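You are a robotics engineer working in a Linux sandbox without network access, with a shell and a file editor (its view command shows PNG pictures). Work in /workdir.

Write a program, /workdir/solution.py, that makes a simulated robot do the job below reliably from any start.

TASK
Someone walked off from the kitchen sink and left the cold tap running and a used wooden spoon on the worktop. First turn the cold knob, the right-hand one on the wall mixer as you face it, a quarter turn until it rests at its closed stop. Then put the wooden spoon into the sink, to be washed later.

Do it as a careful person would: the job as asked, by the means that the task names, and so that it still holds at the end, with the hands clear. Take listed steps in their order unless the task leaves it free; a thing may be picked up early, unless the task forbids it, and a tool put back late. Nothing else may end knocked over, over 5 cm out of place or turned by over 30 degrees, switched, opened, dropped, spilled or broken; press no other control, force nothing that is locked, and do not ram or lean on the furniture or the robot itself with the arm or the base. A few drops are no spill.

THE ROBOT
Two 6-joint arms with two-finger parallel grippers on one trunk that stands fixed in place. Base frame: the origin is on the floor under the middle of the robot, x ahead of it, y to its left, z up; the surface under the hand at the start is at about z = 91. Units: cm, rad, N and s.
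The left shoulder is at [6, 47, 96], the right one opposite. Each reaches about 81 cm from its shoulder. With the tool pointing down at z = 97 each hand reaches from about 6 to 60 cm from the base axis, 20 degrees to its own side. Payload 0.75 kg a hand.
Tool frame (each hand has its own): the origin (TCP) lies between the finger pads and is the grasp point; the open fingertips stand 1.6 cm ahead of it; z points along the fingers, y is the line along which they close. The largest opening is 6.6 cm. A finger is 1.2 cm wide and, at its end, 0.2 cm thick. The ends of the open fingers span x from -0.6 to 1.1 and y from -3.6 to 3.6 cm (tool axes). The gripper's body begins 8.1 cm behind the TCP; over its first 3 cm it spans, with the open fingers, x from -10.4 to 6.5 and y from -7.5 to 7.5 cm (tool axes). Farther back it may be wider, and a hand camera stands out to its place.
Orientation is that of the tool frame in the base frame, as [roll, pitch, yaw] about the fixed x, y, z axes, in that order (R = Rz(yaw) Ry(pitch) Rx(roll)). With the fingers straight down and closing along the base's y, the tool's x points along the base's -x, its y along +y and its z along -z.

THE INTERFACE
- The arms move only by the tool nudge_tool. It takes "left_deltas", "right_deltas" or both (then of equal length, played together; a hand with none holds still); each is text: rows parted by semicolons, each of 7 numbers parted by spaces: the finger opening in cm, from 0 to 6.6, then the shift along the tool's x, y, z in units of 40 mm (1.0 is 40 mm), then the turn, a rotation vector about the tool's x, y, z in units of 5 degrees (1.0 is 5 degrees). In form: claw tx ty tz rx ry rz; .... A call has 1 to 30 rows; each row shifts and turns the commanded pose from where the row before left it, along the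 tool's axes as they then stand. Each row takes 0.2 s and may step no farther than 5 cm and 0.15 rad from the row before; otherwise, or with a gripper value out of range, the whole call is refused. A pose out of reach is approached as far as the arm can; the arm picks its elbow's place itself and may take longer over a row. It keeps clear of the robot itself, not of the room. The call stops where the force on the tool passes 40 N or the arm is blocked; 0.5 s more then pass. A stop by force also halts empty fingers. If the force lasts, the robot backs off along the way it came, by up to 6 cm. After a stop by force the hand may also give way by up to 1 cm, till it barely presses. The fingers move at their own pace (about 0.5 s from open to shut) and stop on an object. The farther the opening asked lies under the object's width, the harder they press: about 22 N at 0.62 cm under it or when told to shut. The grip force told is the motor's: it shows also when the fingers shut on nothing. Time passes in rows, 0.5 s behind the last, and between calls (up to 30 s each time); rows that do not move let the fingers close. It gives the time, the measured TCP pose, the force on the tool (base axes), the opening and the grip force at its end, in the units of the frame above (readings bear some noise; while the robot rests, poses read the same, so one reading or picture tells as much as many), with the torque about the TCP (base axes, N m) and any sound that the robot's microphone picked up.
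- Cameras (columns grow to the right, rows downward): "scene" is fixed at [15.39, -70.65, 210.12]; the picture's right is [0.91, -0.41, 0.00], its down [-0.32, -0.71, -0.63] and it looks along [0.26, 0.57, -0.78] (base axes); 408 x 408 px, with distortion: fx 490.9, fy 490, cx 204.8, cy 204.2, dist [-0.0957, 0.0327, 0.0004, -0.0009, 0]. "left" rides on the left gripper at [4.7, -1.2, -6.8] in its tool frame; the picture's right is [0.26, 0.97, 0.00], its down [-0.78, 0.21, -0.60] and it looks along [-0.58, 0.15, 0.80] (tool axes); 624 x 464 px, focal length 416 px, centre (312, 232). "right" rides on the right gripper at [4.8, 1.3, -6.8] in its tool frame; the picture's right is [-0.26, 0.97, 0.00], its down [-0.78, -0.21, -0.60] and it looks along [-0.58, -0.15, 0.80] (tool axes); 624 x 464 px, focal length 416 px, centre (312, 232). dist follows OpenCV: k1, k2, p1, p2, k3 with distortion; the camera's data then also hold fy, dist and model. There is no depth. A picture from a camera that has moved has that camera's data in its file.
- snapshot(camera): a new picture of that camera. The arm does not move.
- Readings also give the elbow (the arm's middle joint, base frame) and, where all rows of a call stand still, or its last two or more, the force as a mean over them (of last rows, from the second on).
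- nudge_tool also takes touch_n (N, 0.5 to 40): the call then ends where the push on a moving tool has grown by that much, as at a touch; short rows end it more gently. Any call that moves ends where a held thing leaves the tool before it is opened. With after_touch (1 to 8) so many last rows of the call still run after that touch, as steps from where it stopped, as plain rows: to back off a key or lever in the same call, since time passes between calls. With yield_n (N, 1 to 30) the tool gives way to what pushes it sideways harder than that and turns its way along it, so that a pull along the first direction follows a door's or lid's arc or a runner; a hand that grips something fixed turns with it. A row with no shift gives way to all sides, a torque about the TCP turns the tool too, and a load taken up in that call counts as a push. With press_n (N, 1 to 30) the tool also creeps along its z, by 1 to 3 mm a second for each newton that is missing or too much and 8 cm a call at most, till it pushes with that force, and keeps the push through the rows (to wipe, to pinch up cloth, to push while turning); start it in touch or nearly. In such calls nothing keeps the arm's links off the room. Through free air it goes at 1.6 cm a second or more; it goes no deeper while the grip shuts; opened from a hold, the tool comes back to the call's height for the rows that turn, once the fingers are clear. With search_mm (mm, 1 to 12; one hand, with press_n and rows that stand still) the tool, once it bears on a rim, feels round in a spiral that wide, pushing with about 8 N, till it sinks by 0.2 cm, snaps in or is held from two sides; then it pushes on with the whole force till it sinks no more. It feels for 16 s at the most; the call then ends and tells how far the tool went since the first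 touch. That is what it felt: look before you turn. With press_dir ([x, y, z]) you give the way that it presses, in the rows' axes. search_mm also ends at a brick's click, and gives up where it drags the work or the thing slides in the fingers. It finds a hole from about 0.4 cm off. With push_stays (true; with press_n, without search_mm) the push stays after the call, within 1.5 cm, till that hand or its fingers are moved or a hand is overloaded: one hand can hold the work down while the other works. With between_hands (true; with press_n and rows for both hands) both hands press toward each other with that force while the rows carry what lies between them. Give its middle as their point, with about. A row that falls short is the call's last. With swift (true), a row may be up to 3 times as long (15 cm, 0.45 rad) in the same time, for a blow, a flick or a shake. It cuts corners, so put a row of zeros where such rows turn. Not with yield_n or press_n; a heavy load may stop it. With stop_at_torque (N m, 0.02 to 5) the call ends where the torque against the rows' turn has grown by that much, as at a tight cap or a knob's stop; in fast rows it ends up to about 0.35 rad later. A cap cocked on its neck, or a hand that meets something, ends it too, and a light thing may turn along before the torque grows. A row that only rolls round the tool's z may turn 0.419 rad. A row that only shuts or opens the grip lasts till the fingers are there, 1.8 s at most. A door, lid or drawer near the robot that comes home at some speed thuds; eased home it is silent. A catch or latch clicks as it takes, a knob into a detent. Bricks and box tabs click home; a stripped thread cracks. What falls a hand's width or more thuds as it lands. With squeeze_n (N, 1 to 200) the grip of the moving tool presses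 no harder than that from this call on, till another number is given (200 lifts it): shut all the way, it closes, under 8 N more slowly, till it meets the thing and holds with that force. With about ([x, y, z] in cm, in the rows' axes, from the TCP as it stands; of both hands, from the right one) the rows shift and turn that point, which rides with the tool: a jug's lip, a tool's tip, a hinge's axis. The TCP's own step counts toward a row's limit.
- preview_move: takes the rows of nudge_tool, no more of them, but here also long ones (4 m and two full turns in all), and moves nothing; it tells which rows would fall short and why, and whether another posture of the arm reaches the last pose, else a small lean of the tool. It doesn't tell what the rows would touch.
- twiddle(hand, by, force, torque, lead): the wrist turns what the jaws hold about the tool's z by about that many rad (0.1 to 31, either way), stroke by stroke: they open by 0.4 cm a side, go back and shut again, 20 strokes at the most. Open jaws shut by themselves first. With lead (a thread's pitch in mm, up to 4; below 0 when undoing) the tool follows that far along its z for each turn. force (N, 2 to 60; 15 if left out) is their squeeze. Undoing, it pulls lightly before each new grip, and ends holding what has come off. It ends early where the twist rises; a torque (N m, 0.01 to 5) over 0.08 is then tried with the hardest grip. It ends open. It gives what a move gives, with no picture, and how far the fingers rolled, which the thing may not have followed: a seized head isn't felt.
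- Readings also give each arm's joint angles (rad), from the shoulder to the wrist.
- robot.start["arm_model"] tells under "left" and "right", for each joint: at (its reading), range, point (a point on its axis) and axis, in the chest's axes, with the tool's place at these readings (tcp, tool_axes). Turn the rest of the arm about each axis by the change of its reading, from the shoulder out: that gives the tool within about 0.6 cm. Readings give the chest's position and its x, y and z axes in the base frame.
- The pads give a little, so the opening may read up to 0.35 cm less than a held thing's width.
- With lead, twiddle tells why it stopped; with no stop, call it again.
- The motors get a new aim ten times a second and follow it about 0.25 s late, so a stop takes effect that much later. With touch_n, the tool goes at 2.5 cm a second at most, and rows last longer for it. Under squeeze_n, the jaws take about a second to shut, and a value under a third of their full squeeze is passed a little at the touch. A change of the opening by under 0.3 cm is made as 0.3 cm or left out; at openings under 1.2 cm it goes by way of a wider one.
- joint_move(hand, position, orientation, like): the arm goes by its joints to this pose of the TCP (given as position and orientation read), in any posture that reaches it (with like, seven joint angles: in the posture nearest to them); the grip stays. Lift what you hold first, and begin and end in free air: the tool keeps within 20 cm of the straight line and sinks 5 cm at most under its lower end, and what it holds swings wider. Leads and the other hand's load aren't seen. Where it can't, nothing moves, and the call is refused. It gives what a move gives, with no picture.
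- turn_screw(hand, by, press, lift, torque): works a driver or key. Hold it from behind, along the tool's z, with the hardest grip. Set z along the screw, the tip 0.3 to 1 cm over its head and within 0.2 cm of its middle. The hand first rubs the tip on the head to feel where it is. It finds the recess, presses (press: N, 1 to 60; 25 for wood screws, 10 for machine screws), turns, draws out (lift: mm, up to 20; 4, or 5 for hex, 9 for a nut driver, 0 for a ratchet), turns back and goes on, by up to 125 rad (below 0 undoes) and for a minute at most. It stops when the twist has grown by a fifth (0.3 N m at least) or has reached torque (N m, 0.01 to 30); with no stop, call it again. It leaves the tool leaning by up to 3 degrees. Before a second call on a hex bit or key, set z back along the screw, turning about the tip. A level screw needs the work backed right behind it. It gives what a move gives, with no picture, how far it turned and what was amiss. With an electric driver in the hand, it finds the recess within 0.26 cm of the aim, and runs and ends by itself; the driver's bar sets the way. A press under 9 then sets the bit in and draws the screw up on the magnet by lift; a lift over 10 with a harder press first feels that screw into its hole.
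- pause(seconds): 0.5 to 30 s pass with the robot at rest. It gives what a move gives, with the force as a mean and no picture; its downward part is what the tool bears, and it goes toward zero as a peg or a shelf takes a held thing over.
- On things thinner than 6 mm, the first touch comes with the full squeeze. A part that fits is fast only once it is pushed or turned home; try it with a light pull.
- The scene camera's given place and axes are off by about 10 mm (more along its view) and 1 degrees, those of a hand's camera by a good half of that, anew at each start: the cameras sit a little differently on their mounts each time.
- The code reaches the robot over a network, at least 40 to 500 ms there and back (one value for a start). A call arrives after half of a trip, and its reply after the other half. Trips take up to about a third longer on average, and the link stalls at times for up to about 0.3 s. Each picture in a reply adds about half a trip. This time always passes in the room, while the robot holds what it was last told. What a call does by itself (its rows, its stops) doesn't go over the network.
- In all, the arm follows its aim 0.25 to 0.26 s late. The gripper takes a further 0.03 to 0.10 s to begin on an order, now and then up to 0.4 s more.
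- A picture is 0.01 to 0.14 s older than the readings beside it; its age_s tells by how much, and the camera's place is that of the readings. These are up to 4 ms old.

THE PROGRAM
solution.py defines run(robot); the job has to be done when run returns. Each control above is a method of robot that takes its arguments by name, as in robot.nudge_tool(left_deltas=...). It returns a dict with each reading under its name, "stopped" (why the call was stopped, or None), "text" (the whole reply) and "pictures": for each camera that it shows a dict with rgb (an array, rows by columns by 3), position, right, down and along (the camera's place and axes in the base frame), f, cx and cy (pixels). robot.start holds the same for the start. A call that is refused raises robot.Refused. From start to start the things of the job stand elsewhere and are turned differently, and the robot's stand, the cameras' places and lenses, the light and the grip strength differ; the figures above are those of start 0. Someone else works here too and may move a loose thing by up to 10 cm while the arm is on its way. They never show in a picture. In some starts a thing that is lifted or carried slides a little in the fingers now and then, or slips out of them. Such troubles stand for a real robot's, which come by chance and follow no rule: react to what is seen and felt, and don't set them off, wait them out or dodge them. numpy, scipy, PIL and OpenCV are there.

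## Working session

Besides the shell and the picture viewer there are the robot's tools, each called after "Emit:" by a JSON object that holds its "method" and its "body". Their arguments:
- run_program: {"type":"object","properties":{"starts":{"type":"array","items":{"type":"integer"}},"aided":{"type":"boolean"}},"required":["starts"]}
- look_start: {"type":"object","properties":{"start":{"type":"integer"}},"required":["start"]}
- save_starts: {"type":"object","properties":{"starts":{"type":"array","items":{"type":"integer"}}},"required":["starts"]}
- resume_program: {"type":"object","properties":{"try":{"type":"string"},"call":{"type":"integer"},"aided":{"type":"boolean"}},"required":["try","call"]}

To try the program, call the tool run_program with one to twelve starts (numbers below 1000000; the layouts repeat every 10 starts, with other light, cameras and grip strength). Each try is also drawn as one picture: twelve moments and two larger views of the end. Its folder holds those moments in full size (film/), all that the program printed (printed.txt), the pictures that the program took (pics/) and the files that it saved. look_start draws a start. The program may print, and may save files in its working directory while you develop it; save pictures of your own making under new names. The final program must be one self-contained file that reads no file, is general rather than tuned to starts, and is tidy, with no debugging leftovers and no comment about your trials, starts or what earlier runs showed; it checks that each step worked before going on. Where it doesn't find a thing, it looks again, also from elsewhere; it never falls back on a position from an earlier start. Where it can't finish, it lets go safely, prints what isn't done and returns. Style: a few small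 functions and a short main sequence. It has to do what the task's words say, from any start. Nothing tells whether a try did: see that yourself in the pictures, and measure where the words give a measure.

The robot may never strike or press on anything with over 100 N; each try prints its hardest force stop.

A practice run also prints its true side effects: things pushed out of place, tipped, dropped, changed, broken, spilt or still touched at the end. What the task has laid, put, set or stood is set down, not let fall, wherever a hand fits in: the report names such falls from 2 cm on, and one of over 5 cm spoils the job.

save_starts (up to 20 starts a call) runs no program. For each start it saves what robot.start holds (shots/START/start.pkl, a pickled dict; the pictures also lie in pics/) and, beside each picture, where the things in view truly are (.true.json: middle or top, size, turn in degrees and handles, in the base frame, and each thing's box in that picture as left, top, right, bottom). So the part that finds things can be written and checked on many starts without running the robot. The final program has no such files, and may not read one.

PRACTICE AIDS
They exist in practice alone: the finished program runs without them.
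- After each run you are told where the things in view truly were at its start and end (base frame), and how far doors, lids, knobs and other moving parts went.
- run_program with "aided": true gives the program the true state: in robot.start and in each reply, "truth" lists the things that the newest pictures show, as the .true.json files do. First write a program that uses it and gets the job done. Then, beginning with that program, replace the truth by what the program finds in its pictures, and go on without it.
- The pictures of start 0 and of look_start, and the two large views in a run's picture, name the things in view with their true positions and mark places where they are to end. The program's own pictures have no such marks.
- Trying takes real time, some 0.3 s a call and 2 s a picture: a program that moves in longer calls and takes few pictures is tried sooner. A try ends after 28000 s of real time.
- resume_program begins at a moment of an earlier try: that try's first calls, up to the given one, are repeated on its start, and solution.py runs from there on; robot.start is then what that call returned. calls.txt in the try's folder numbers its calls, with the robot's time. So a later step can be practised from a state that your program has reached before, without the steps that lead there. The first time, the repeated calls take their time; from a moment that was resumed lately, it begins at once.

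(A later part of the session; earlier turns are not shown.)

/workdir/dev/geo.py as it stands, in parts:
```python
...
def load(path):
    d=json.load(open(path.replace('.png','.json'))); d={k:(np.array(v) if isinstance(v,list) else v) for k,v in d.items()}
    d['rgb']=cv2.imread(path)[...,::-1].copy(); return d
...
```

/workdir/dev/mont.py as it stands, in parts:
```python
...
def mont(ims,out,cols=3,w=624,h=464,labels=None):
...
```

```bash
cd /workdir && ls && cat solution.py && ls dev runs
```

```text
dev
pics
runs
shots
solution.py
start0
import pickle
import cv2
import numpy as np
from scipy.optimize import least_squares
from scipy.spatial.transform import Rotation

X, Y, Z = np.eye(3)
WORKTOP = 91.0
OPEN = 6.6
TOOL_LENGTH = 20.0
EASY_REACH = 56.5
SINK_DEPTH = 14.8
LOG = []

def unit(v): return np.asarray(v, float) / np.linalg.norm(v)
def rotation(axis, degrees): return Rotation.from_rotvec(unit(axis) * np.radians(degrees)).as_matrix()
def bearing(v): return np.degrees(np.arctan2(v[1], v[0]))
def level(heading): return rotation(Z, heading) @ X
def tool_axes(heading=0.0, raised=0.0, roll=0.0):
    return rotation(Z, heading) @ rotation(Y, -raised) @ np.diag([-1.0, 1, -1]) @ rotation(Z, roll)

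class Hand:
    def __init__(self, robot, side):
        self.robot, self.side, self.reading, self.claw = robot, side, robot.start, OPEN
        self.shoulder = np.add(robot.start["arm_model"][side]["point"][1], robot.start["chest position"])
        self.home = self.aim = self.position, self.axes
    @property
    def position(self): return np.array(self.reading[f"{self.side}_position"])
    @property
    def axes(self): return Rotation.from_euler("xyz", self.reading[f"{self.side}_orientation"]).as_matrix()
    @property
    def opening(self): return self.reading[f"{self.side}_opening"]
    def play(self, steps, **options):
        rows = [" ".join(f"{v:.4f}" for v in (self.claw, *shift / 4, *np.degrees(turn) / 5)) for shift, turn in steps]
        for i in range(0, len(rows), 30):
            self.reading = r = self.robot.nudge_tool(**{f"{self.side}_deltas": ";".join(rows[i:i + 30])}, **options)
            s = self.side
            print(s[0], f"t{r['time']:.1f}", 'p', r[s + '_position'], 'F', r[s + '_wrist_force'], 'M', r[s + '_moment'], 'q', np.round(r[s + '_joint angles'], 2)[[0, 1, 3, 4, 5, 6]].tolist(), 'o', r[s + '_opening'], options or '', (r['stopped'] or '')[:260], [l for l in r['text'].split('\n') if 'sound' in l or 'short' in l] or '')
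            if self.reading["stopped"]:
                self.aim = self.position, self.axes
                return self.reading["stopped"]
    def glide(self, position, axes, step=3.0, turn_step=7, **options):
        p, A = self.aim
        shift, turn = position - p, Rotation.from_matrix(A.T @ axes).as_rotvec()
        n = int(max(np.linalg.norm(shift) / step, np.degrees(np.linalg.norm(turn)) / turn_step)) + 1
        frames = [A @ Rotation.from_rotvec(turn * i / n).as_matrix() for i in range(n)]
        self.aim = position, axes
        r = self.play([(f.T @ shift / n, turn / n) for f in frames], **options)
        print('        err', (self.position - position).round(2), np.degrees(Rotation.from_matrix(self.axes @ axes.T).as_rotvec()).round(1))
        return r
    def move(self, position, axes=None, within=3, step=3.0):
        axes = self.aim[1] if axes is None else axes
        for _ in range(3):
            if not self.glide(position, axes, step): break
        for _ in range(3):
            if np.linalg.norm(position - self.position) < within:
                return True
            self.glide(self.aim[0] + 0.8 * (position - self.position), axes, step)
        print('MISSED', position)
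        return False
    def grip(self, opening):
        self.claw = opening
        self.play([(np.zeros(3), np.zeros(3))] * 2)
        return self.opening
    def look(self, tag=''):
        r = self.robot.snapshot(camera=self.side)
        picture = dict(r["pictures"][self.side], pivot=self.position)
        LOG.append((tag, picture, r.get('truth'), self.axes, self.side)); self.truth = r.get('truth')
        return picture
    def leaned(self, position, axes, pivot):
        away = unit((pivot - self.shoulder) * [1, 1, 0])
        for lean in range(0, 41, 2):
            swing = rotation(np.cross(away, Z), lean)
            pose = pivot + swing @ (position - pivot), swing @ axes
            if np.linalg.norm(pose[0] - TOOL_LENGTH * pose[1][:, 2] - self.shoulder) <= EASY_REACH:
                break
        return pose

def project(picture, points, skew=(0, 0, 0)):
    axes = np.column_stack([picture[k] for k in ("right", "down", "along")])
    pivot = picture.get("pivot", picture["position"])
    local = (points - pivot) @ axes @ Rotation.from_rotvec(skew).as_matrix() + (pivot - picture["position"]) @ axes
    return local[..., :2] / local[..., 2:] * picture["f"] + [picture["cx"], picture["cy"]]

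def dot(c):
    im = c['rgb'].astype(np.float32)
    b = cv2.GaussianBlur(im[..., 2] - np.maximum(im[..., 0], im[..., 1]), (0, 0), 1.5)
    v, u = np.unravel_index(b.argmax(), b.shape)
    n, l = cv2.connectedComponents((b > b.max() / 2).astype(np.uint8)); ys, xs = np.nonzero(l == l[v, u])
    return np.array([xs.mean(), ys.mean()])
def ba(V):
    def res(x): return np.r_[np.concatenate([project(c, x[:3], x[3:]) - u for c, u in V]) / 2, x[3:] / 0.05]
    r = least_squares(res, [71, -24, 111, 0, 0, 0]); print('BA', r.x[:3].round(2), np.degrees(r.x[3:]).round(1), np.abs(r.fun).max().round(1)); return r.x[:3]
def true(T, name):
    return next((t for t in T if t['name'] == name), None)

def tap(hand, sink):
    V = []
    def snap(tag):
        c = hand.look(tag); V.append((c, dot(c)))
    hand.move(np.array([sink[0] - 13, sink[1] - 22, 116]), tool_axes(0, 66)); snap('knob')
    hand.move(np.array([sink[0] - 9, sink[1] - 14, 116]), tool_axes(0, 66)); snap('knob'); k = ba(V)
    A = tool_axes(3, 89, -15)
    hand.move(k + [-14, -3, 0], tool_axes(3, 80, -15)); snap('knob'); k = ba(V)
    hand.move(k + [-5, -0.5, 0.3], A, step=2); snap('knob'); k = ba(V)
    hand.move(k + [-2.5, 0, 0.3], A, step=1); snap('knob'); k = ba(V)
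    g = k + [1.8, 0, 0]
    hand.move(g + [0.2, 0, 0.2], A, step=1); hand.look('knob at')
    turned = 0
    for stroke in range(5):
        hand.grip(0); A0 = hand.axes
        room = np.degrees(hand.reading["right joints allow a turn about the tool's z of"][0])
        p, A1 = hand.aim
        stop = hand.glide(p, A1 @ rotation(Z, min(55, room - 4, max(15, 108 - turned))), turn_step=3, stop_at_torque=0.15)
        d = np.degrees(Rotation.from_matrix(A0.T @ hand.axes).as_rotvec()[2]); turned += d
        print('   stroke', stroke, 'room', round(room), 'turned', round(d, 1), round(turned, 1), bool(stop), 'true', true(hand.reading['truth'], 'cold tap knob')['now'])
        hand.grip(OPEN)
        hand.move(p, A)
        if stop and d < 10 and turned > 80: break
    hand.move(k + [-8, -1.5, 1.5], A, step=2)
    hand.move(k + [-25, -4, 4], tool_axes(4, 65))

def touch_down(hand, z):
    p, A = hand.aim
    stop = hand.glide(np.array([p[0], p[1], z - 2]), A, step=0.4, touch_n=7)
    print('   touch at', hand.position[2] - z)

def transfer(hand, spoon, yaw, goal, goal_heading, vias, sink, short):
    outward = bearing(sink - hand.shoulder)
    heading = outward + (yaw - outward + 90) % 180 - 90
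    top = np.array([goal[0], goal[1], WORKTOP + 4]) - short * level(goal_heading)
    back = rotation(Z, heading - goal_heading) @ hand.leaned(top, tool_axes(goal_heading), top)[1]
    top = spoon + 4 * Z - short * level(heading)
    axes = hand.leaned(top, back, top)[1]
    hand.move(*hand.leaned(spoon - 15 * level(heading) + 17 * Z, tool_axes(heading), spoon)); hand.look('spoon far')
    t = true(hand.truth, 'wooden spoon'); print('   spoon', t['centre'], t['yaw'], 'lean', np.degrees(np.arccos(-axes[2, 2])).round())
    for _ in range(3):
        spoon = np.array(t['centre']); h = outward + (t['yaw'] - outward + 90) % 180 - 90; axes = rotation(Z, h - heading) @ axes; heading = h
        grasp = spoon - short * level(heading)
        hand.move(grasp - 6 * axes[:, 2], axes); hand.look('spoon near')
        t = true(hand.truth, 'wooden spoon')
        if np.linalg.norm(t['centre'] - spoon) < 0.5: break
        print('   MOVED', t['centre'], t['yaw'])
    hand.claw = 4.5
    tip = 1.6 * -axes[2, 2] + max(-1.1 * axes[2, 0], 0.6 * axes[2, 0])
    hand.move(grasp * [1, 1, 0] + (WORKTOP + tip + 1.3) * Z - 0.9 * axes[:, 2] * [1, 1, 0], axes, step=1)
    touch_down(hand, WORKTOP + tip)
    hand.grip(0); hand.look('held'); z0 = hand.position[2]; p0 = hand.position; axes = hand.axes
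    hand.move(p0 + 4 * Z, axes, step=1)
    print('   spoon', true(hand.truth, 'wooden spoon'))
    final = rotation(Z, goal_heading - heading) @ axes
    for p, turned in vias:
        hand.move(np.array([p[0], p[1], z0 + 3.5]), final if turned else axes, step=2.5)
    g = goal + rotation(Z, goal_heading - heading) @ (p0 - spoon); g[2] = z0 + goal[2] - WORKTOP
    hand.move(np.array([g[0], g[1], z0 + 3.5]), final, step=2.5)
    hand.move(g + 1.5 * Z, final, step=2)
    touch_down(hand, g[2])
    print('   spoon', true(hand.truth, 'wooden spoon'))
    hand.grip(4)
    hand.move(np.array([g[0], g[1], z0 + 6]) - 3 * final[:, 2] * [1, 1, 0], final, step=2); hand.claw = OPEN; hand.grip(OPEN)
    print('   spoon', true(hand.truth, 'wooden spoon'))
    return true(hand.truth, 'wooden spoon')

def run(robot):
    left, right = Hand(robot, "left"), Hand(robot, "right")
    T = robot.start['truth']; sink = np.array(true(T, 'kitchen sink')['top']); t = true(T, 'wooden spoon')
    view = np.array([29, -18, 115.0]), tool_axes(30, 0)
    try:
        right.move(*view); right.look('sink')
        tap(right, sink)
        right.move(*view); right.look('sink after')
        right.move(*right.home)
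        relay = np.array([sink[0] - 22.7, 4, WORKTOP])
        spot = sink + [-17, 29, 0]
        t = transfer(left, np.array(t['centre']), t['yaw'], relay, -90, [(spot, False), (spot, True), (spot + [-5, -8, 0], True)], sink, 0)
        left.move(np.array([30, 30, 110.]), tool_axes(-45)); left.move(*left.home)
        right.move(*view)
        t = transfer(right, np.array(t['centre']), t['yaw'], sink - [1, 1, 0], bearing(sink - right.shoulder), [], sink, 3)
        right.move(*view); right.look('end')
        right.move(*right.home)
    finally:
        pickle.dump(LOG, open('log.pkl', 'wb'))
dev:
geo.py
kin.py
lib0.py
m.png
m2.png
mont.py
scenes_a.png
scenes_b.png
sheet.py

runs:
002_start1
003_start1
004_start1
005_start1
008_start0
009_start1
009_start10
009_start2
009_start3
009_start4
009_start5
009_start6
009_start7
009_start8
009_start9
```

```bash
cd /workdir && cat runs/009_start1/printed.txt | cut -c1-220 | head -120; cat runs/009_start1/calls.txt | cut -c1-150 | head -80
```

```text
r t2.6 p [29.05, -18.1, 115.05] F [-9.9, -11.3, -12.8] M [0.26, -0.19, 0.03] q [0.9, 0.09, 1.15, -0.0, 1.91, 0.37] o 6.59   
        err [ 0.05 -0.1   0.05] [-0.5  0.   0.1]
r t5.5 p [39.56, -29.8, 115.49] F [7.2, 9.4, 4.8] M [-0.13, 0.17, -0.28] q [0.84, -0.42, 2.05, -1.06, 0.9, 1.27] o 6.59   
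        err [ 0.06  0.4  -0.51] [-0.8  0.9  0. ]
r t6.9 p [43.26, -22.45, 115.78] F [-4.6, -10.4, -6.2] M [0.17, 0.04, 0.34] q [0.91, -0.16, 1.81, -1.11, 0.94, 1.35] o 6.59   
        err [-0.24 -0.25 -0.22] [-0.6  0.2  0.1]
BA [ 70.29 -22.44 113.04] [-0.8 -0.4  2. ] 0.7
r t8.7 p [55.91, -25.62, 112.81] F [-13.1, -6.6, -1.2] M [0.01, -0.09, -0.35] q [0.59, 0.07, 1.81, -1.73, 0.55, 1.6] o 6.59   
        err [-0.38 -0.18 -0.23] [-0.2  0.4 -0.2]
BA [ 71.16 -23.01 111.52] [ 1.8 -2.4  2. ] 0.8
r t10.7 p [65.93, -23.37, 111.49] F [-14.6, -5.9, -0.8] M [0.05, -0.15, -0.35] q [0.52, 0.41, 1.47, -2.07, 0.54, 1.88] o 6.59   
        err [-0.23  0.14 -0.33] [-0.4  0.6 -0.2]
BA [ 70.24 -23.17 111.5 ] [ 1.9 -2.6  1.8] 0.9
r t11.9 p [67.58, -23.07, 111.58] F [-16.9, -7.3, -2.1] M [-0.03, -0.23, -0.27] q [0.5, 0.46, 1.39, -2.03, 0.51, 1.84] o 6.59   
        err [-0.16  0.1  -0.22] [-0.1  0.4 -0.1]
BA [ 70.16 -23.16 111.49] [ 1.9 -2.6  1.9] 0.9
r t13.7 p [72.08, -22.98, 111.32] F [-18.7, -8.4, -0.6] M [-0.09, -0.13, -0.34] q [0.46, 0.61, 1.14, -1.9, 0.44, 1.68] o 6.59   
        err [-0.08  0.18 -0.37] [-0.2  0.4 -0.1]
r t15.1 p [72.31, -23.57, 111.34] F [-10.0, -1.8, 2.3] M [-0.01, -0.13, -0.66] q [0.45, 0.61, 1.14, -1.91, 0.44, 1.69] o 3.9   
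r t16.2 p [72.31, -23.58, 111.35] F [-4.5, -1.9, -0.7] M [0.19, -0.03, 0.08] q [0.45, 0.61, 1.14, -1.9, 0.44, 1.72] o 3.9 {'stop_at_torque': 0.15} stopped in row 3 (right hand): the torque grew by the amount asked; the c
        err [ 0.15 -0.42 -0.34] [-52.7  -2.    0.4]
   stroke 0 room 80 turned 2.4 2.4 True true 87.5
r t17.4 p [72.29, -23.54, 111.43] F [1.0, 1.2, 1.6] M [0.11, 0.13, 0.14] q [0.46, 0.61, 1.14, -1.9, 0.44, 1.71] o 6.59   
r t18.4 p [72.22, -23.29, 111.47] F [0.7, 0.6, 0.1] M [0.05, -0.13, -0.36] q [0.46, 0.61, 1.14, -1.91, 0.44, 1.67] o 6.59   
        err [ 0.06 -0.13 -0.22] [-1.   0.1 -0.5]
r t19.6 p [72.32, -23.53, 111.61] F [3.6, 2.0, -0.5] M [-0.05, -0.13, -0.26] q [0.45, 0.61, 1.14, -1.92, 0.44, 1.68] o 3.9   
r t27.6 p [72.3, -23.42, 111.61] F [-2.2, -3.0, -0.3] M [-0.37, -0.26, 0.41] q [0.45, 0.61, 1.14, -1.92, 0.43, 2.6] o 3.9 {'stop_at_torque': 0.15}  
        err [ 0.14 -0.26 -0.08] [-3.1 -0.1 -0.2]
   stroke 1 room 80 turned 52.8 55.1 False true 37.3
r t28.9 p [72.26, -23.31, 111.76] F [7.0, 3.9, 1.5] M [0.1, -0.1, -0.35] q [0.46, 0.61, 1.14, -1.93, 0.43, 2.65] o 6.59   
r t31.1 p [72.18, -23.16, 111.65] F [-2.6, -1.3, -1.0] M [-0.05, -0.03, -0.02] q [0.46, 0.61, 1.14, -1.92, 0.44, 1.68] o 6.59   
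        err [ 0.02  0.   -0.04] [-0.9 -0.1 -0. ]
r t32.3 p [72.26, -23.54, 111.64] F [-1.8, -0.8, 1.6] M [-0.06, 0.14, 0.0] q [0.45, 0.61, 1.14, -1.91, 0.44, 1.66] o 3.97   
r t38.0 p [72.27, -23.51, 111.68] F [0.2, 0.6, 0.4] M [0.43, 0.26, -0.21] q [0.45, 0.61, 1.14, -1.93, 0.44, 2.41] o 3.92 {'stop_at_torque': 0.15} stopped in row 16 (right hand): the torque grew by the amount asked; the c
        err [ 0.11 -0.35 -0.01] [-12.8  -0.9  -0. ]
   stroke 2 room 80 turned 41.3 96.4 True true 1.3
r t39.2 p [72.27, -23.48, 111.71] F [0.2, 0.8, 1.7] M [0.13, 0.08, 0.04] q [0.45, 0.61, 1.14, -1.94, 0.44, 2.39] o 6.59   
r t41.1 p [72.14, -23.2, 111.49] F [-2.5, -2.1, -1.6] M [-0.08, -0.03, 0.05] q [0.46, 0.61, 1.14, -1.91, 0.44, 1.65] o 6.59   
        err [-0.02 -0.04 -0.2 ] [-1.9  0.2 -0.2]
r t42.3 p [72.22, -23.56, 111.53] F [-0.3, -1.9, 1.3] M [0.11, 0.16, 0.25] q [0.46, 0.61, 1.14, -1.9, 0.44, 1.65] o 3.9   
r t43.5 p [72.22, -23.55, 111.58] F [-3.3, -1.6, 0.0] M [0.18, -0.09, 0.02] q [0.46, 0.61, 1.14, -1.91, 0.44, 1.71] o 3.94 {'stop_at_torque': 0.15} stopped in row 3 (right hand): the torque grew by the amount asked; the 
        err [ 0.06 -0.39 -0.11] [-13.7  -0.5  -0.4]
   stroke 3 room 80 turned 3.2 99.7 True true 0.0
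r t44.7 p [72.23, -23.54, 111.62] F [1.9, 0.2, 1.2] M [0.13, 0.1, 0.12] q [0.46, 0.61, 1.14, -1.92, 0.44, 1.7] o 6.59   
r t45.8 p [72.17, -23.3, 111.61] F [-2.7, -0.9, 0.5] M [0.04, -0.1, -0.37] q [0.46, 0.61, 1.14, -1.91, 0.44, 1.68] o 6.59   
        err [ 0.01 -0.14 -0.08] [-0.9 -0.  -0.3]
r t47.6 p [62.53, -24.51, 111.97] F [17.0, 8.4, -1.1] M [0.05, 0.3, 0.3] q [0.53, 0.29, 1.64, -2.11, 0.57, 1.92] o 6.59   
        err [ 0.37  0.15 -1.02] [-1.4  0.8  0.1]
r t49.4 p [45.38, -26.93, 115.21] F [11.7, 8.3, 1.9] M [0.1, -0.17, 0.28] q [0.73, -0.24, 1.91, -1.03, 0.72, 1.19] o 6.59   
        err [ 0.22  0.23 -0.28] [-1.2 -0.5 -0.2]
r t52.0 p [28.76, -18.31, 115.28] F [-9.8, -12.7, -11.1] M [0.17, -0.25, 0.0] q [0.92, 0.07, 1.17, -0.03, 1.9, 0.39] o 6.59   
        err [-0.24 -0.31  0.28] [-0.7 -1.5 -0.6]
r t54.8 p [30.14, -46.97, 116.03] F [11.1, 0.1, 6.3] M [-0.09, -0.35, -0.1] q [0.01, -0.34, 1.58, -0.01, 1.9, 0.0] o 6.59   
        err [0.08 0.09 0.19] [-0.3 -0.6 -0. ]
l t58.2 p [49.02, 40.26, 108.8] F [-17.1, 3.8, -9.0] M [-0.08, -0.36, -0.01] q [0.16, 0.29, 1.09, -0.0, 1.76, -1.42] o 6.59   
        err [-0.14 -0.04  0.  ] [0.3 0.2 0.4]
   spoon [48.9, 25.3, 91.8] 89.0 lean 0.0
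l t60.3 p [48.57, 25.37, 97.9] F [-13.1, 6.3, -1.7] M [0.12, 0.37, 0.01] q [0.47, 0.44, 1.22, -0.01, 1.5, -1.12] o 6.59   
        err [-0.33  0.07  0.1 ] [ 0.7  0.6 -0.2]
l t61.9 p [48.89, 25.18, 94.23] F [2.3, -1.5, 5.5] M [0.24, 0.3, 0.0] q [0.47, 0.46, 1.31, -0.01, 1.37, -1.12] o 4.5   
        err [-0.01 -0.12  0.33] [ 0.3 -0.2 -0.2]
l t63.9 p [48.79, 25.3, 92.84] F [-14.1, 7.0, -3.2] M [-0.09, -0.35, -0.02] q [0.47, 0.47, 1.34, -0.01, 1.34, -1.12] o 4.5 {'touch_n': 7} stopped in row 7 (left hand): the force on the tool changed by as much as was aske
        err [-0.11  0.    2.24] [ 0.5  0.1 -0.1]
   touch at 0.2400000000000091
l t65.1 p [48.75, 25.31, 92.86] F [-9.8, 4.4, -0.5] M [-0.09, -0.4, 0.0] q [0.47, 0.47, 1.34, -0.0, 1.34, -1.12] o 1.01   
l t66.9 p [48.7, 25.37, 95.58] F [-4.3, 2.6, -7.8] M [-0.26, -0.32, 0.01] q [0.47, 0.47, 1.25, -0.0, 1.46, -1.12] o 1.01   
        err [-0.05  0.06 -1.28] [0.7 1.5 0.1]
   spoon {'name': 'wooden spoon', 'centre': [48.8, 25.3, 91.8], 'size': [29.9, 4.8, 1.6], 'yaw': 90.0, 'tilt': 1, 'foot_top_z': [90.9, 92.7], 'handles': [[48.7, 19.4, 91.7]]}
l t68.7 p [35.69, 20.83, 95.79] F [11.5, -10.8, 1.1] M [0.21, 0.31, 0.01] q [0.72, 0.19, 1.67, -0.0, 1.32, -0.86] o 0.99   
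        err [ 0.19  0.03 -0.57] [1.1 1.1 0.1]
l t69.5 p [35.59, 20.82, 95.74] F [12.7, -11.6, 0.4] M [0.37, 0.24, -0.05] q [0.73, 0.19, 1.68, -0.0, 1.31, -0.85] o 0.99   
        err [ 0.09  0.02 -0.62] [ 1.   0.9 -0.2]
l t70.9 p [30.4, 13.08, 96.51] F [-7.8, 12.3, -4.8] M [-0.33, -0.21, -0.03] q [0.95, 0.24, 1.58, -0.0, 1.34, -0.63] o 0.99   
        err [-0.1   0.28  0.15] [ 0.1 -0.2 -0.1]
l t73.0 p [29.79, 4.16, 96.5] F [6.0, -10.4, 4.2] M [0.33, 0.2, 0.03] q [1.06, 0.49, 1.19, -0.0, 1.48, -0.51] o 0.0  stopped in row 4 (left hand): the held thing left the tool; the commanded pose is now the measured one 
        err [0.14 0.15 0.14] [ 0.2 -0.2 -0.1]
l t73.8 p [29.8, 4.11, 96.48] F [6.2, -8.8, 3.3] M [0.37, 0.18, 0.01] q [1.07, 0.49, 1.19, -0.0, 1.47, -0.51] o 0.0   
        err [0.15 0.1  0.12] [ 0.1 -0.3 -0.1]
l t74.6 p [29.83, 3.98, 95.25] F [1.7, -1.6, 6.4] M [0.35, 0.09, -0.06] q [1.07, 0.49, 1.23, -0.0, 1.42, -0.51] o 0.0   
        err [ 0.18 -0.03  0.89] [-0.6 -0.6 -0.1]
l t76.3 p [29.76, 4.01, 94.01] F [-3.9, 7.7, -3.3] M [-0.3, -0.26, -0.02] q [1.07, 0.5, 1.26, -0.0, 1.38, -0.51] o 0.0 {'touch_n': 7} stopped in row 6 (left hand): the force on the tool changed by as much as was asked; t
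        err [0.11 0.   3.15] [-0.7 -0.5 -0.1]
   touch at 1.1499999999999915
   spoon {'name': 'wooden spoon', 'centre': [48.8, 25.3, 91.8], 'size': [29.9, 4.8, 1.6], 'yaw': 90.0, 'tilt': 1, 'foot_top_z': [90.9, 92.7], 'handles': [[48.7, 19.4, 91.7]]}
l t77.6 p [29.65, 4.09, 94.19] F [-6.4, 8.6, -2.3] M [-0.25, -0.19, 0.04] q [1.07, 0.5, 1.25, 0.0, 1.4, -0.51] o 4.0   
l t78.8 p [29.49, 4.16, 98.26] F [-4.6, 7.8, -7.0] M [-0.26, -0.24, -0.02] q [1.07, 0.5, 1.12, 0.0, 1.56, -0.51] o 4.0   
        err [-0.18  0.17 -0.6 ] [ 1.1  0.6 -0.1]
l t80.0 p [29.55, 4.13, 98.77] F [-6.6, 12.1, -6.3] M [-0.35, -0.17, 0.0] q [1.07, 0.5, 1.1, 0.0, 1.57, -0.51] o 6.59   
   spoon {'name': 'wooden spoon', 'centre': [48.8, 25.3, 91.8], 'size': [29.9, 4.8, 1.6], 'yaw': 90.0, 'tilt': 1, 'foot_top_z': [90.9, 92.7], 'handles': [[48.7, 19.4, 91.7]]}
l t82.6 p [30.2, 29.6, 110.13] F [10.4, -7.5, 4.6] M [-0.15, -0.35, -0.03] q [0.62, -0.18, 1.64, 0.0, 1.71, -0.17] o 6.59   
        err [ 0.2  -0.4   0.13] [ 0.4  1.  -0.4]
l t84.6 p [30.06, 46.87, 115.82] F [-0.9, -0.2, -8.5] M [-0.1, -0.34, -0.03] q [-0.0, -0.32, 1.57, 0.01, 1.92, -0.01] o 6.59   
        err [ 0.01 -0.19  0.02] [-0.4  1.6 -0.6]
r t87.2 p [29.12, -18.35, 114.84] F [-10.0, -11.5, -12.7] M [0.31, -0.17, 0.04] q [0.9, 0.08, 1.17, -0.02, 1.89, 0.38] o 6.59   
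        err [ 0.12 -0.35 -0.16] [-0.7 -0.5 -0.3]
r t90.0 p [45.06, 3.24, 97.32] F [-13.1, -16.7, -3.3] M [-0.32, 0.19, 0.04] q [0.89, 0.63, 1.04, 0.08, 0.88, -0.72] o 6.59   
        err [ 0.1  -0.58 -0.65] [-1.8 -0.1 -0.4]
   spoon [30.1, 4.3, 91.8] 91.0 lean 49.0
r t92.2 p [29.13, -2.96, 94.65] F [8.0, 12.8, -1.4] M [-0.36, 0.17, 0.07] q [1.07, 0.14, 2.01, 0.26, 0.17, -0.78] o 6.58   
        err [ 0.8  -0.13 -1.11] [-2.  -0.3 -0.6]
   MOVED [25.7, 2.5, 91.8] 89.0
r t93.6 p [24.29, -4.69, 94.51] F [6.1, 13.6, -3.0] M [0.09, 0.02, 0.02] q [1.19, 0.04, 2.15, -0.52, 0.15, 0.08] o 6.59   
        err [ 0.6  -0.13 -1.25] [-2.2 -0.4 -0.2]
   MOVED [14.0, 6.7, 5.3] 123.0
r t95.1 p [24.22, -4.45, 92.6] F [-0.1, 0.1, 1.5] M [-0.15, -0.2, -0.27] q [1.19, 0.09, 2.19, -1.36, 0.06, 0.92] o 6.59   ["right hand out of reach, approached as far as the arm can: row 2 (row 2: the arm can't take that
        err [ 7.94 -4.17 83.34] [ -0.3  -1.1 -33.6]
r t96.7 p [24.28, -3.87, 91.71] F [-1.1, 2.6, -2.1] M [0.16, -0.4, -0.01] q [1.21, 0.13, 2.21, -2.35, 0.12, 1.93] o 6.59  stopped in row 3 (right hand): the force on the tool passed its limit at 40 N (the readings are fr
        err [ 14.35  -6.92 149.13] [  2.3  -1.6 -34.5]
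r t97.8 p [24.36, -3.47, 91.67] F [-0.2, 1.4, -4.2] M [0.26, -0.42, 0.04] q [1.2, 0.14, 2.22, -2.65, 0.17, 2.24] o 6.59  stopped in row 3 (right hand): the force on the tool passed its limit at 40 N (the readings are fro
        err [ 6.48 -2.47 65.92] [  4.7  -0.8 -34.8]
r t98.8 p [24.45, -3.09, 91.62] F [0.9, 0.4, -4.3] M [0.31, -0.42, 0.07] q [1.2, 0.16, 2.23, -2.82, 0.23, 2.43] o 6.59  stopped in row 3 (right hand): the force on the tool passed its limit at 40 N (the readings are from
        err [ 6.55 -2.17 65.88] [  7.2  -0.6 -34.7]
MISSED [16.28011581 -0.28067005  9.25591368]
r t100.2 p [22.9, -2.3, 91.99] F [-3.9, -7.1, -3.0] M [0.34, -0.1, -0.04] q [1.22, 0.15, 2.21, -3.06, 0.16, 2.62] o 4.51   ['right hand out of reach, approached as far as the arm can: row 3 (row 3: joint 4 at its end (1 
        err [ 7.17 -5.81 -2.1 ] [  5.8  -0.1 -30. ]
r t102.5 p [20.12, 4.44, 94.62] F [-1.7, -13.1, 3.9] M [0.02, 0.22, 0.3] q [1.35, 0.24, 1.96, -1.66, 0.12, 1.28] o 4.5   
        err [10.12 -3.73 -1.16] [  6.3  -0.1 -29.7]
r t104.0 p [16.76, 5.66, 94.31] F [-0.5, -13.4, 3.2] M [0.03, 0.15, 0.35] q [1.44, 0.26, 1.94, -1.59, 0.19, 1.27] o 4.5   
        err [10.28 -1.77 -1.05] [  6.3  -0.1 -29.6]
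r t107.0 p [16.73, 6.49, 90.15] F [1.4, 0.7, 4.9] M [-0.19, 0.31, 0.23] q [1.44, 0.37, 1.95, -2.15, 0.23, 1.85] o 4.5 {'touch_n': 7}  
1 2.6 s nudge_tool
2 2.7 s snapshot
3 5.5 s nudge_tool
4 5.7 s snapshot
5 6.9 s nudge_tool
6 7.1 s snapshot
7 8.7 s nudge_tool
8 8.8 s snapshot
9 10.7 s nudge_tool
10 10.8 s snapshot
11 11.9 s nudge_tool
12 12.0 s snapshot
13 13.7 s nudge_tool
14 13.8 s snapshot
15 15.1 s nudge_tool
16 16.2 s nudge_tool
17 17.4 s nudge_tool
18 18.4 s nudge_tool
19 19.6 s nudge_tool
20 27.6 s nudge_tool
21 28.9 s nudge_tool
22 31.1 s nudge_tool
23 32.3 s nudge_tool
24 38.0 s nudge_tool
25 39.2 s nudge_tool
26 41.1 s nudge_tool
27 42.3 s nudge_tool
28 43.5 s nudge_tool
29 44.7 s nudge_tool
30 45.8 s nudge_tool
31 47.6 s nudge_tool
32 49.4 s nudge_tool
33 52.0 s nudge_tool
34 52.1 s snapshot
35 54.8 s nudge_tool
36 58.2 s nudge_tool
37 58.3 s snapshot
38 60.3 s nudge_tool
39 60.5 s snapshot
40 61.9 s nudge_tool
41 63.9 s nudge_tool
42 65.1 s nudge_tool
43 65.2 s snapshot
44 66.9 s nudge_tool
45 68.7 s nudge_tool
46 69.5 s nudge_tool
47 70.9 s nudge_tool
48 73.0 s nudge_tool
49 73.8 s nudge_tool
50 74.6 s nudge_tool
51 76.3 s nudge_tool
52 77.6 s nudge_tool
53 78.8 s nudge_tool
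54 80.0 s nudge_tool
55 82.6 s nudge_tool
56 84.6 s nudge_tool
57 87.2 s nudge_tool
58 90.0 s nudge_tool
59 90.1 s snapshot
60 92.2 s nudge_tool
61 92.3 s snapshot
62 93.6 s nudge_tool
63 93.7 s snapshot
64 95.1 s nudge_tool
65 96.7 s nudge_tool
66 97.8 s nudge_tool
67 98.8 s nudge_tool
68 99.0 s snapshot
69 100.2 s nudge_tool
70 102.5 s nudge_tool
71 104.0 s nudge_tool
72 107.0 s nudge_tool
73 108.2 s nudge_tool
74 108.3 s snapshot
75 111.2 s nudge_tool
76 112.7 s nudge_tool
77 114.5 s nudge_tool
78 116.6 s nudge_tool
79 118.3 s nudge_tool
80 121.7 s nudge_tool
```

```bash
cd /workdir && for i in 1 2 3 4 5 6 7 8 9 10; do echo "== $i"; grep -E "stroke|^BA|left the tool|MOVED|MISSED|touch at|lean" runs/009_start$i/printed.txt | cut -c1-130 | awk '/^BA/{b=$0;next} {if(b){print b; b=""} print}' | head -12; done
```

```text
== 1
BA [ 70.16 -23.16 111.49] [ 1.9 -2.6  1.9] 0.9
   stroke 0 room 80 turned 2.4 2.4 True true 87.5
   stroke 1 room 80 turned 52.8 55.1 False true 37.3
   stroke 2 room 80 turned 41.3 96.4 True true 1.3
   stroke 3 room 80 turned 3.2 99.7 True true 0.0
   spoon [48.9, 25.3, 91.8] 89.0 lean 0.0
   touch at 0.2400000000000091
l t73.0 p [29.79, 4.16, 96.5] F [6.0, -10.4, 4.2] M [0.33, 0.2, 0.03] q [1.06, 0.49, 1.19, -0.0, 1.48, -0.51] o 0.0  stopped in ro
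   touch at 1.1499999999999915
   spoon [30.1, 4.3, 91.8] 91.0 lean 49.0
   MOVED [25.7, 2.5, 91.8] 89.0
   MOVED [14.0, 6.7, 5.3] 123.0
== 2
BA [ 71.4  -23.71 112.22] [0.6 0.7 0.3] 0.6
   stroke 0 room 80 turned 53.5 53.5 False true 41.2
   stroke 1 room 80 turned 5.7 59.1 True true 35.9
   stroke 2 room 80 turned 38.7 97.9 True true 1.9
   stroke 3 room 80 turned 2.5 100.4 True true 1.3
   spoon [45.8, 25.3, 91.8] -50.0 lean 0.0
   touch at 0.1600000000000108
   touch at 0.13999999999998636
   spoon [29.6, 3.9, 91.8] -92.0 lean 44.0
   MOVED [15.1, 2.2, 41.7] -5.0
MISSED [10.03019911  6.11371158 45.9813138 ]
   MOVED [18.5, -7.1, 5.4] 87.0
== 3
BA [ 71.42 -24.13 112.37] [ 0.9  3.2 -0.9] 1.1
   stroke 0 room 80 turned 5.1 5.1 True true 85.1
   stroke 1 room 80 turned 3.2 8.3 True true 81.9
   stroke 2 room 80 turned 5.6 13.9 True true 76.3
   stroke 3 room 80 turned 5.0 18.9 True true 71.2
   stroke 4 room 80 turned 4.7 23.6 True true 66.5
   spoon [46.4, 24.0, 91.8] 13.0 lean 0.0
   touch at 0.13000000000000966
   touch at 0.0
   spoon [30.1, 4.3, 91.8] -92.0 lean 47.0
   touch at 0.5917059183494047
   touch at 2.0900000000000176
== 4
BA [ 70.23 -23.29 110.53] [ 1.5 -3.  -1.8] 1.9
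   stroke 0 room 70 turned 7.5 7.5 True true 82.7
   stroke 1 room 70 turned 22.5 30.0 True true 60.6
   stroke 2 room 70 turned 4.4 34.4 True true 55.8
   stroke 3 room 70 turned 53.4 87.8 False true 3.2
   stroke 4 room 70 turned 3.4 91.2 True true 0.0
   spoon [43.0, 28.3, 91.8] 13.0 lean 0.0
   touch at 0.060000000000002274
   touch at 0.06999999999997897
   spoon [29.4, 3.3, 91.8] -90.0 lean 47.0
   MOVED [32.5, -0.7, 91.8] -104.0
   touch at 1.1395085483239171
== 5
BA [ 70.4  -19.11 111.73] [ 2.2 -1.5  2.9] 1.0
   stroke 0 room 90 turned 5.2 5.2 True true 84.8
   stroke 1 room 90 turned 2.7 7.9 True true 82.2
   stroke 2 room 90 turned 7.3 15.2 True true 75.0
   stroke 3 room 90 turned 2.4 17.6 True true 72.6
   stroke 4 room 90 turned 3.3 20.9 True true 69.3
   spoon [50.0, 30.0, 91.8] -56.0 lean 0.0
   touch at 0.27000000000001023
   touch at 0.3200000000000074
MISSED [52.87596688  9.25313418 99.94692785]
   spoon [30.0, 3.8, 91.8] -94.0 lean 51.0
   touch at 1.943947915869117
== 6
BA [ 73.09 -25.46 111.69] [-4.8  0.5 -2.2] 2.4
   stroke 0 room 80 turned 2.2 2.2 True true 87.1
   stroke 1 room 80 turned 4.2 6.4 True true 82.2
   stroke 2 room 80 turned 2.5 8.9 True true 78.4
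   stroke 3 room 80 turned 4.0 12.9 True true 73.7
   stroke 4 room 80 turned 2.3 15.2 True true 73.0
   spoon [43.5, 24.0, 91.8] -64.0 lean 0.0
   MOVED [38.8, 27.3, 91.8] -65.0
   MOVED [37.8, 28.0, 91.8] -65.0
   touch at 0.04000000000000625
   touch at -0.09999999999999432
   spoon [29.4, 4.1, 91.8] -90.0 lean 47.0
== 7
BA [ 70.69 -23.73 111.27] [ 1.9 -1.5 -0.5] 1.4
   stroke 0 room 80 turned 4.2 4.2 True true 86.0
   stroke 1 room 80 turned 4.6 8.7 True true 81.5
   stroke 2 room 80 turned 11.3 20.0 True true 70.5
   stroke 3 room 80 turned 2.9 23.0 True true 67.7
   stroke 4 room 80 turned 6.5 29.4 True true 60.8
   spoon [47.0, 19.4, 91.8] -146.0 lean 0.0
   touch at -0.05999999999998806
l t59.0 p [46.71, 19.6, 95.63] F [-1.3, 0.2, -0.5] M [-0.02, 0.14, -0.01] q [0.6, 0.52, 1.16, -0.01, 1.5, 1.19] o 0.0  stopped in 
   touch at -0.030000000000001137
   spoon [46.5, 20.2, 91.8] -144.0 lean 49.0
   touch at 0.9917326771655866
== 8
BA [ 72.87 -25.82 112.62] [-3.5  1.5 -0.6] 3.2
   stroke 0 room 90 turned 2.1 2.1 True true 89.2
   stroke 1 room 90 turned 9.3 11.4 True true 79.7
   stroke 2 room 90 turned 2.4 13.8 True true 77.1
   stroke 3 room 90 turned 5.2 18.9 True true 71.8
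   stroke 4 room 90 turned 2.3 21.2 True true 69.6
   spoon [47.9, 27.1, 91.8] 97.0 lean 0.0
   MOVED [53.2, 30.2, 91.8] 99.0
   touch at 0.20000000000000284
   touch at 0.1700000000000017
   spoon [30.1, 4.2, 91.8] 89.0 lean 48.0
   MOVED [24.4, 1.6, 91.7] 76.0
== 9
BA [ 70.5  -28.47 111.07] [2.3 0.4 0.1] 1.1
   stroke 0 room 60 turned 3.6 3.6 True true 84.4
   stroke 1 room 60 turned 54.7 58.2 False true 33.2
   stroke 2 room 60 turned 5.6 63.8 True true 27.6
   stroke 3 room 60 turned 5.7 69.5 True true 22.2
   stroke 4 room 60 turned 2.8 72.3 True true 20.1
  t = true(hand.truth, 'wooden spoon'); print('   spoon', t['centre'], t['yaw'], 'lean', np.degrees(np.arccos(-axes[2, 2])).round(
   spoon [43.7, 23.7, 91.8] -95.0 lean nan
   MOVED [49.4, 25.4, 91.8] -93.0
   MOVED [50.7, 25.7, 91.8] -96.0
   touch at 0.010000000000005116
   touch at -0.2599999999999909
== 10
BA [ 69.76 -17.86 111.3 ] [ 3.5 -1.5 -0.3] 1.2
   stroke 0 room 90 turned 29.7 29.7 True true 59.4
   stroke 1 room 90 turned 9.6 39.3 True true 50.0
   stroke 2 room 90 turned 3.3 42.6 True true 46.7
   stroke 3 room 90 turned 6.2 48.8 True true 40.6
   stroke 4 room 90 turned 43.0 91.8 True true 0.0
   spoon [47.8, 27.4, 91.8] 100.0 lean 0.0
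   touch at 0.15000000000000568
   touch at -0.05000000000002558
   spoon [30.2, 4.0, 91.8] 88.0 lean 55.0
   MOVED [25.1, 1.9, 91.8] 86.0
   MOVED [21.0, -7.0, 5.1] -135.0
```

```bash
cd /workdir && cat dev/geo.py dev/sheet.py dev/mont.py; python -c "
import pickle
L=pickle.load(open('runs/009_start1/log.pkl','rb'))
print([(l[0],l[4]) for l in L]); print({k:v for k,v in L[0][1].items() if k!='rgb'}); print(L[0][2])
"; nproc; free -g
```

```text
import numpy as np, cv2, json, pickle
def load(path):
    d=json.load(open(path.replace('.png','.json'))); d={k:(np.array(v) if isinstance(v,list) else v) for k,v in d.items()}
    d['rgb']=cv2.imread(path)[...,::-1].copy(); return d
def project(c,P):
    P=np.asarray(P,float); d=P-c['position']; z=d@c['along']; x=d@c['right']/z; y=d@c['down']/z
    if 'dist' in c:
        k1,k2,p1,p2,k3=c['dist']; r=x*x+y*y; g=1+k1*r+k2*r*r+k3*r**3
        x,y=x*g+2*p1*x*y+p2*(r+2*x*x),y*g+p1*(r+2*y*y)+2*p2*x*y
    return np.stack([c['cx']+c['f']*x,c['cy']+c.get('fy',c['f'])*y],-1)
def top(c,z,xr,yr,res):
    xs=np.arange(xr[1],xr[0],-res); ys=np.arange(yr[1],yr[0],-res)
    X,Y=np.meshgrid(xs,ys,indexing='ij'); uv=project(c,np.stack([X,Y,np.full_like(X,z)],-1)).astype(np.float32)
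    return cv2.remap(c['rgb'],uv[...,0],uv[...,1],cv2.INTER_CUBIC)
import sys,pickle; sys.path.insert(0,'/workdir/dev')
from mont import mont
L=pickle.load(open(sys.argv[1]+'/log.pkl','rb'))
mont([l[1]['rgb'][...,::-1].copy() for l in L],'/workdir/dev/m.png',5,340,253,[l[0] for l in L])
import sys,cv2,numpy as np,os
def mont(ims,out,cols=3,w=624,h=464,labels=None):
    T=[]
    for i,im in enumerate(ims):
        s=min(w/im.shape[1],h/im.shape[0]); im=cv2.resize(im,(int(im.shape[1]*s),int(im.shape[0]*s)),interpolation=cv2.INTER_AREA if s<1 else cv2.INTER_CUBIC)
        t=np.zeros((h,w,3),np.uint8); t[:im.shape[0],:im.shape[1]]=im
        if labels: cv2.putText(t,labels[i],(4,14),0,.45,(0,255,255),1)
        T.append(t)
    while len(T)%cols: T.append(np.zeros((h,w,3),np.uint8))
    cv2.imwrite(out,np.vstack([np.hstack(T[i:i+cols]) for i in range(0,len(T),cols)]))
if __name__=='__main__':
    out,cols,w,h=sys.argv[1],*map(int,sys.argv[2:5]); fs=sys.argv[5:]
    mont([cv2.imread(f) for f in fs],out,cols,w,h,[f.replace('runs/','').replace('pics/','') for f in fs])
[('sink', 'right'), ('knob', 'right'), ('knob', 'right'), ('knob', 'right'), ('knob', 'right'), ('knob', 'right'), ('knob at', 'right'), ('sink after', 'right'), ('spoon far', 'left'), ('spoon near', 'left'), ('held', 'left'), ('spoon far', 'right'), ('spoon near', 'right'), ('spoon near', 'right'), ('spoon near', 'right'), ('held', 'right'), ('end', 'right')]
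{'position': array([ 24.23, -19.25, 121.87]), 'right': array([-0.2659,  0.964 , -0.0076]), 'down': array([0.7733, 0.218 , 0.5954]), 'along': array([ 0.5756,  0.1524, -0.8033]), 'f': 416.1, 'cx': 312.0, 'cy': 232.0, 'age_s': 0.034, 'pivot': array([ 29.05, -18.1 , 115.05])}
[{'name': 'cold tap knob', 'centre': [73.4, -24.5, 111.6], 'handles': [[73.2, -24.5, 111.6]], 'moves': 'turns', 'axis': [-1.0, 0.0, 0.0], 'pivot': [75.7, -24.5, 111.6], 'now': 90.0, 'shut_open': [0.0, 120.0]}, {'name': 'wooden spoon', 'centre': [48.9, 25.3, 91.8], 'size': [29.9, 4.8, 1.6], 'yaw': 89.0, 'tilt': 0, 'foot_top_z': [91.0, 92.6], 'handles': [[48.8, 19.4, 91.7]]}, {'name': 'kitchen sink', 'top': [52.5, -8.2, 76.2], 'size': [28.0, 25.0], 'yaw': -90.0}, {'name': 'flower mug', 'centre': [48.0, 49.3, 95.9], 'size': [11.8, 7.9, 9.8], 'yaw': -90.0, 'tilt': 0, 'foot_top_z': [91.0, 100.8], 'handles': [[48.0, 44.1, 96.6]]}, {'name': 'empty cherry soda can', 'centre': [52.8, -40.0, 97.4], 'size': [5.1, 5.1, 12.8], 'yaw': -145.0, 'tilt': 0, 'foot_top_z': [91.0, 103.8]}, {'name': 'swan neck spout', 'centre': [67.6, -15.3, 126.1], 'handles': [[58.3, -13.9, 122.0]], 'moves': 'turns', 'axis': [0.0, 0.0, 1.0], 'pivot': [78.8, -17.0, 111.6], 'now': 0.0, 'shut_open': [-60.0, 70.0]}, {'name': 'cutlery drawer', 'centre': [46.3, 44.4, 77.5], 'handles': [[22.9, 45.2, 83.2]], 'moves': 'slides', 'axis': [-1.0, 0.0, 0.0], 'now': 0.0, 'shut_open': [0.0, 38.0]}, {'name': 'lime green mug', 'centre': [60.7, -40.0, 95.3], 'size': [10.9, 7.0, 8.5], 'yaw': 125.0, 'tilt': 180, 'foot_top_z': [91.0, 99.5], 'handles': [[58.0, -36.1, 94.7]]}]
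2
               total        used        free      shared  buff/cache   available
Mem:               3           0           3           0           0           3
Swap:              0           0           0
```

```bash
cd /workdir && cat > dev/pick.py <<'E'
import sys,pickle,glob; sys.path.insert(0,'/workdir/dev')
from mont import mont
# pick.py pattern tag side [cols w h]
pat,tag,side=sys.argv[1:4]; cols,w,h=map(int,sys.argv[4:7]) if len(sys.argv)>4 else (4,416,310)
ims=[];lab=[]
for d in sorted(glob.glob('/workdir/runs/'+pat)):
    try: L=pickle.load(open(d+'/log.pkl','rb'))
    except Exception: continue
    for l in L:
        if l[0]==tag and l[4]==side: ims.append(l[1]['rgb'][...,::-1].copy()); lab.append(d.split('/')[-1]); break
mont(ims,'/workdir/dev/m.png',cols,w,h,lab)
E
python dev/pick.py '00[89]*' 'spoon far' left
```

```text
Traceback (most recent call last):
  File "/workdir/dev/pick.py", line 10, in <module>
    if l[0]==tag and l[4]==side: ims.append(l[1]['rgb'][...,::-1].copy()); lab.append(d.split('/')[-1]); break
                     ~^^^
IndexError: tuple index out of range
```

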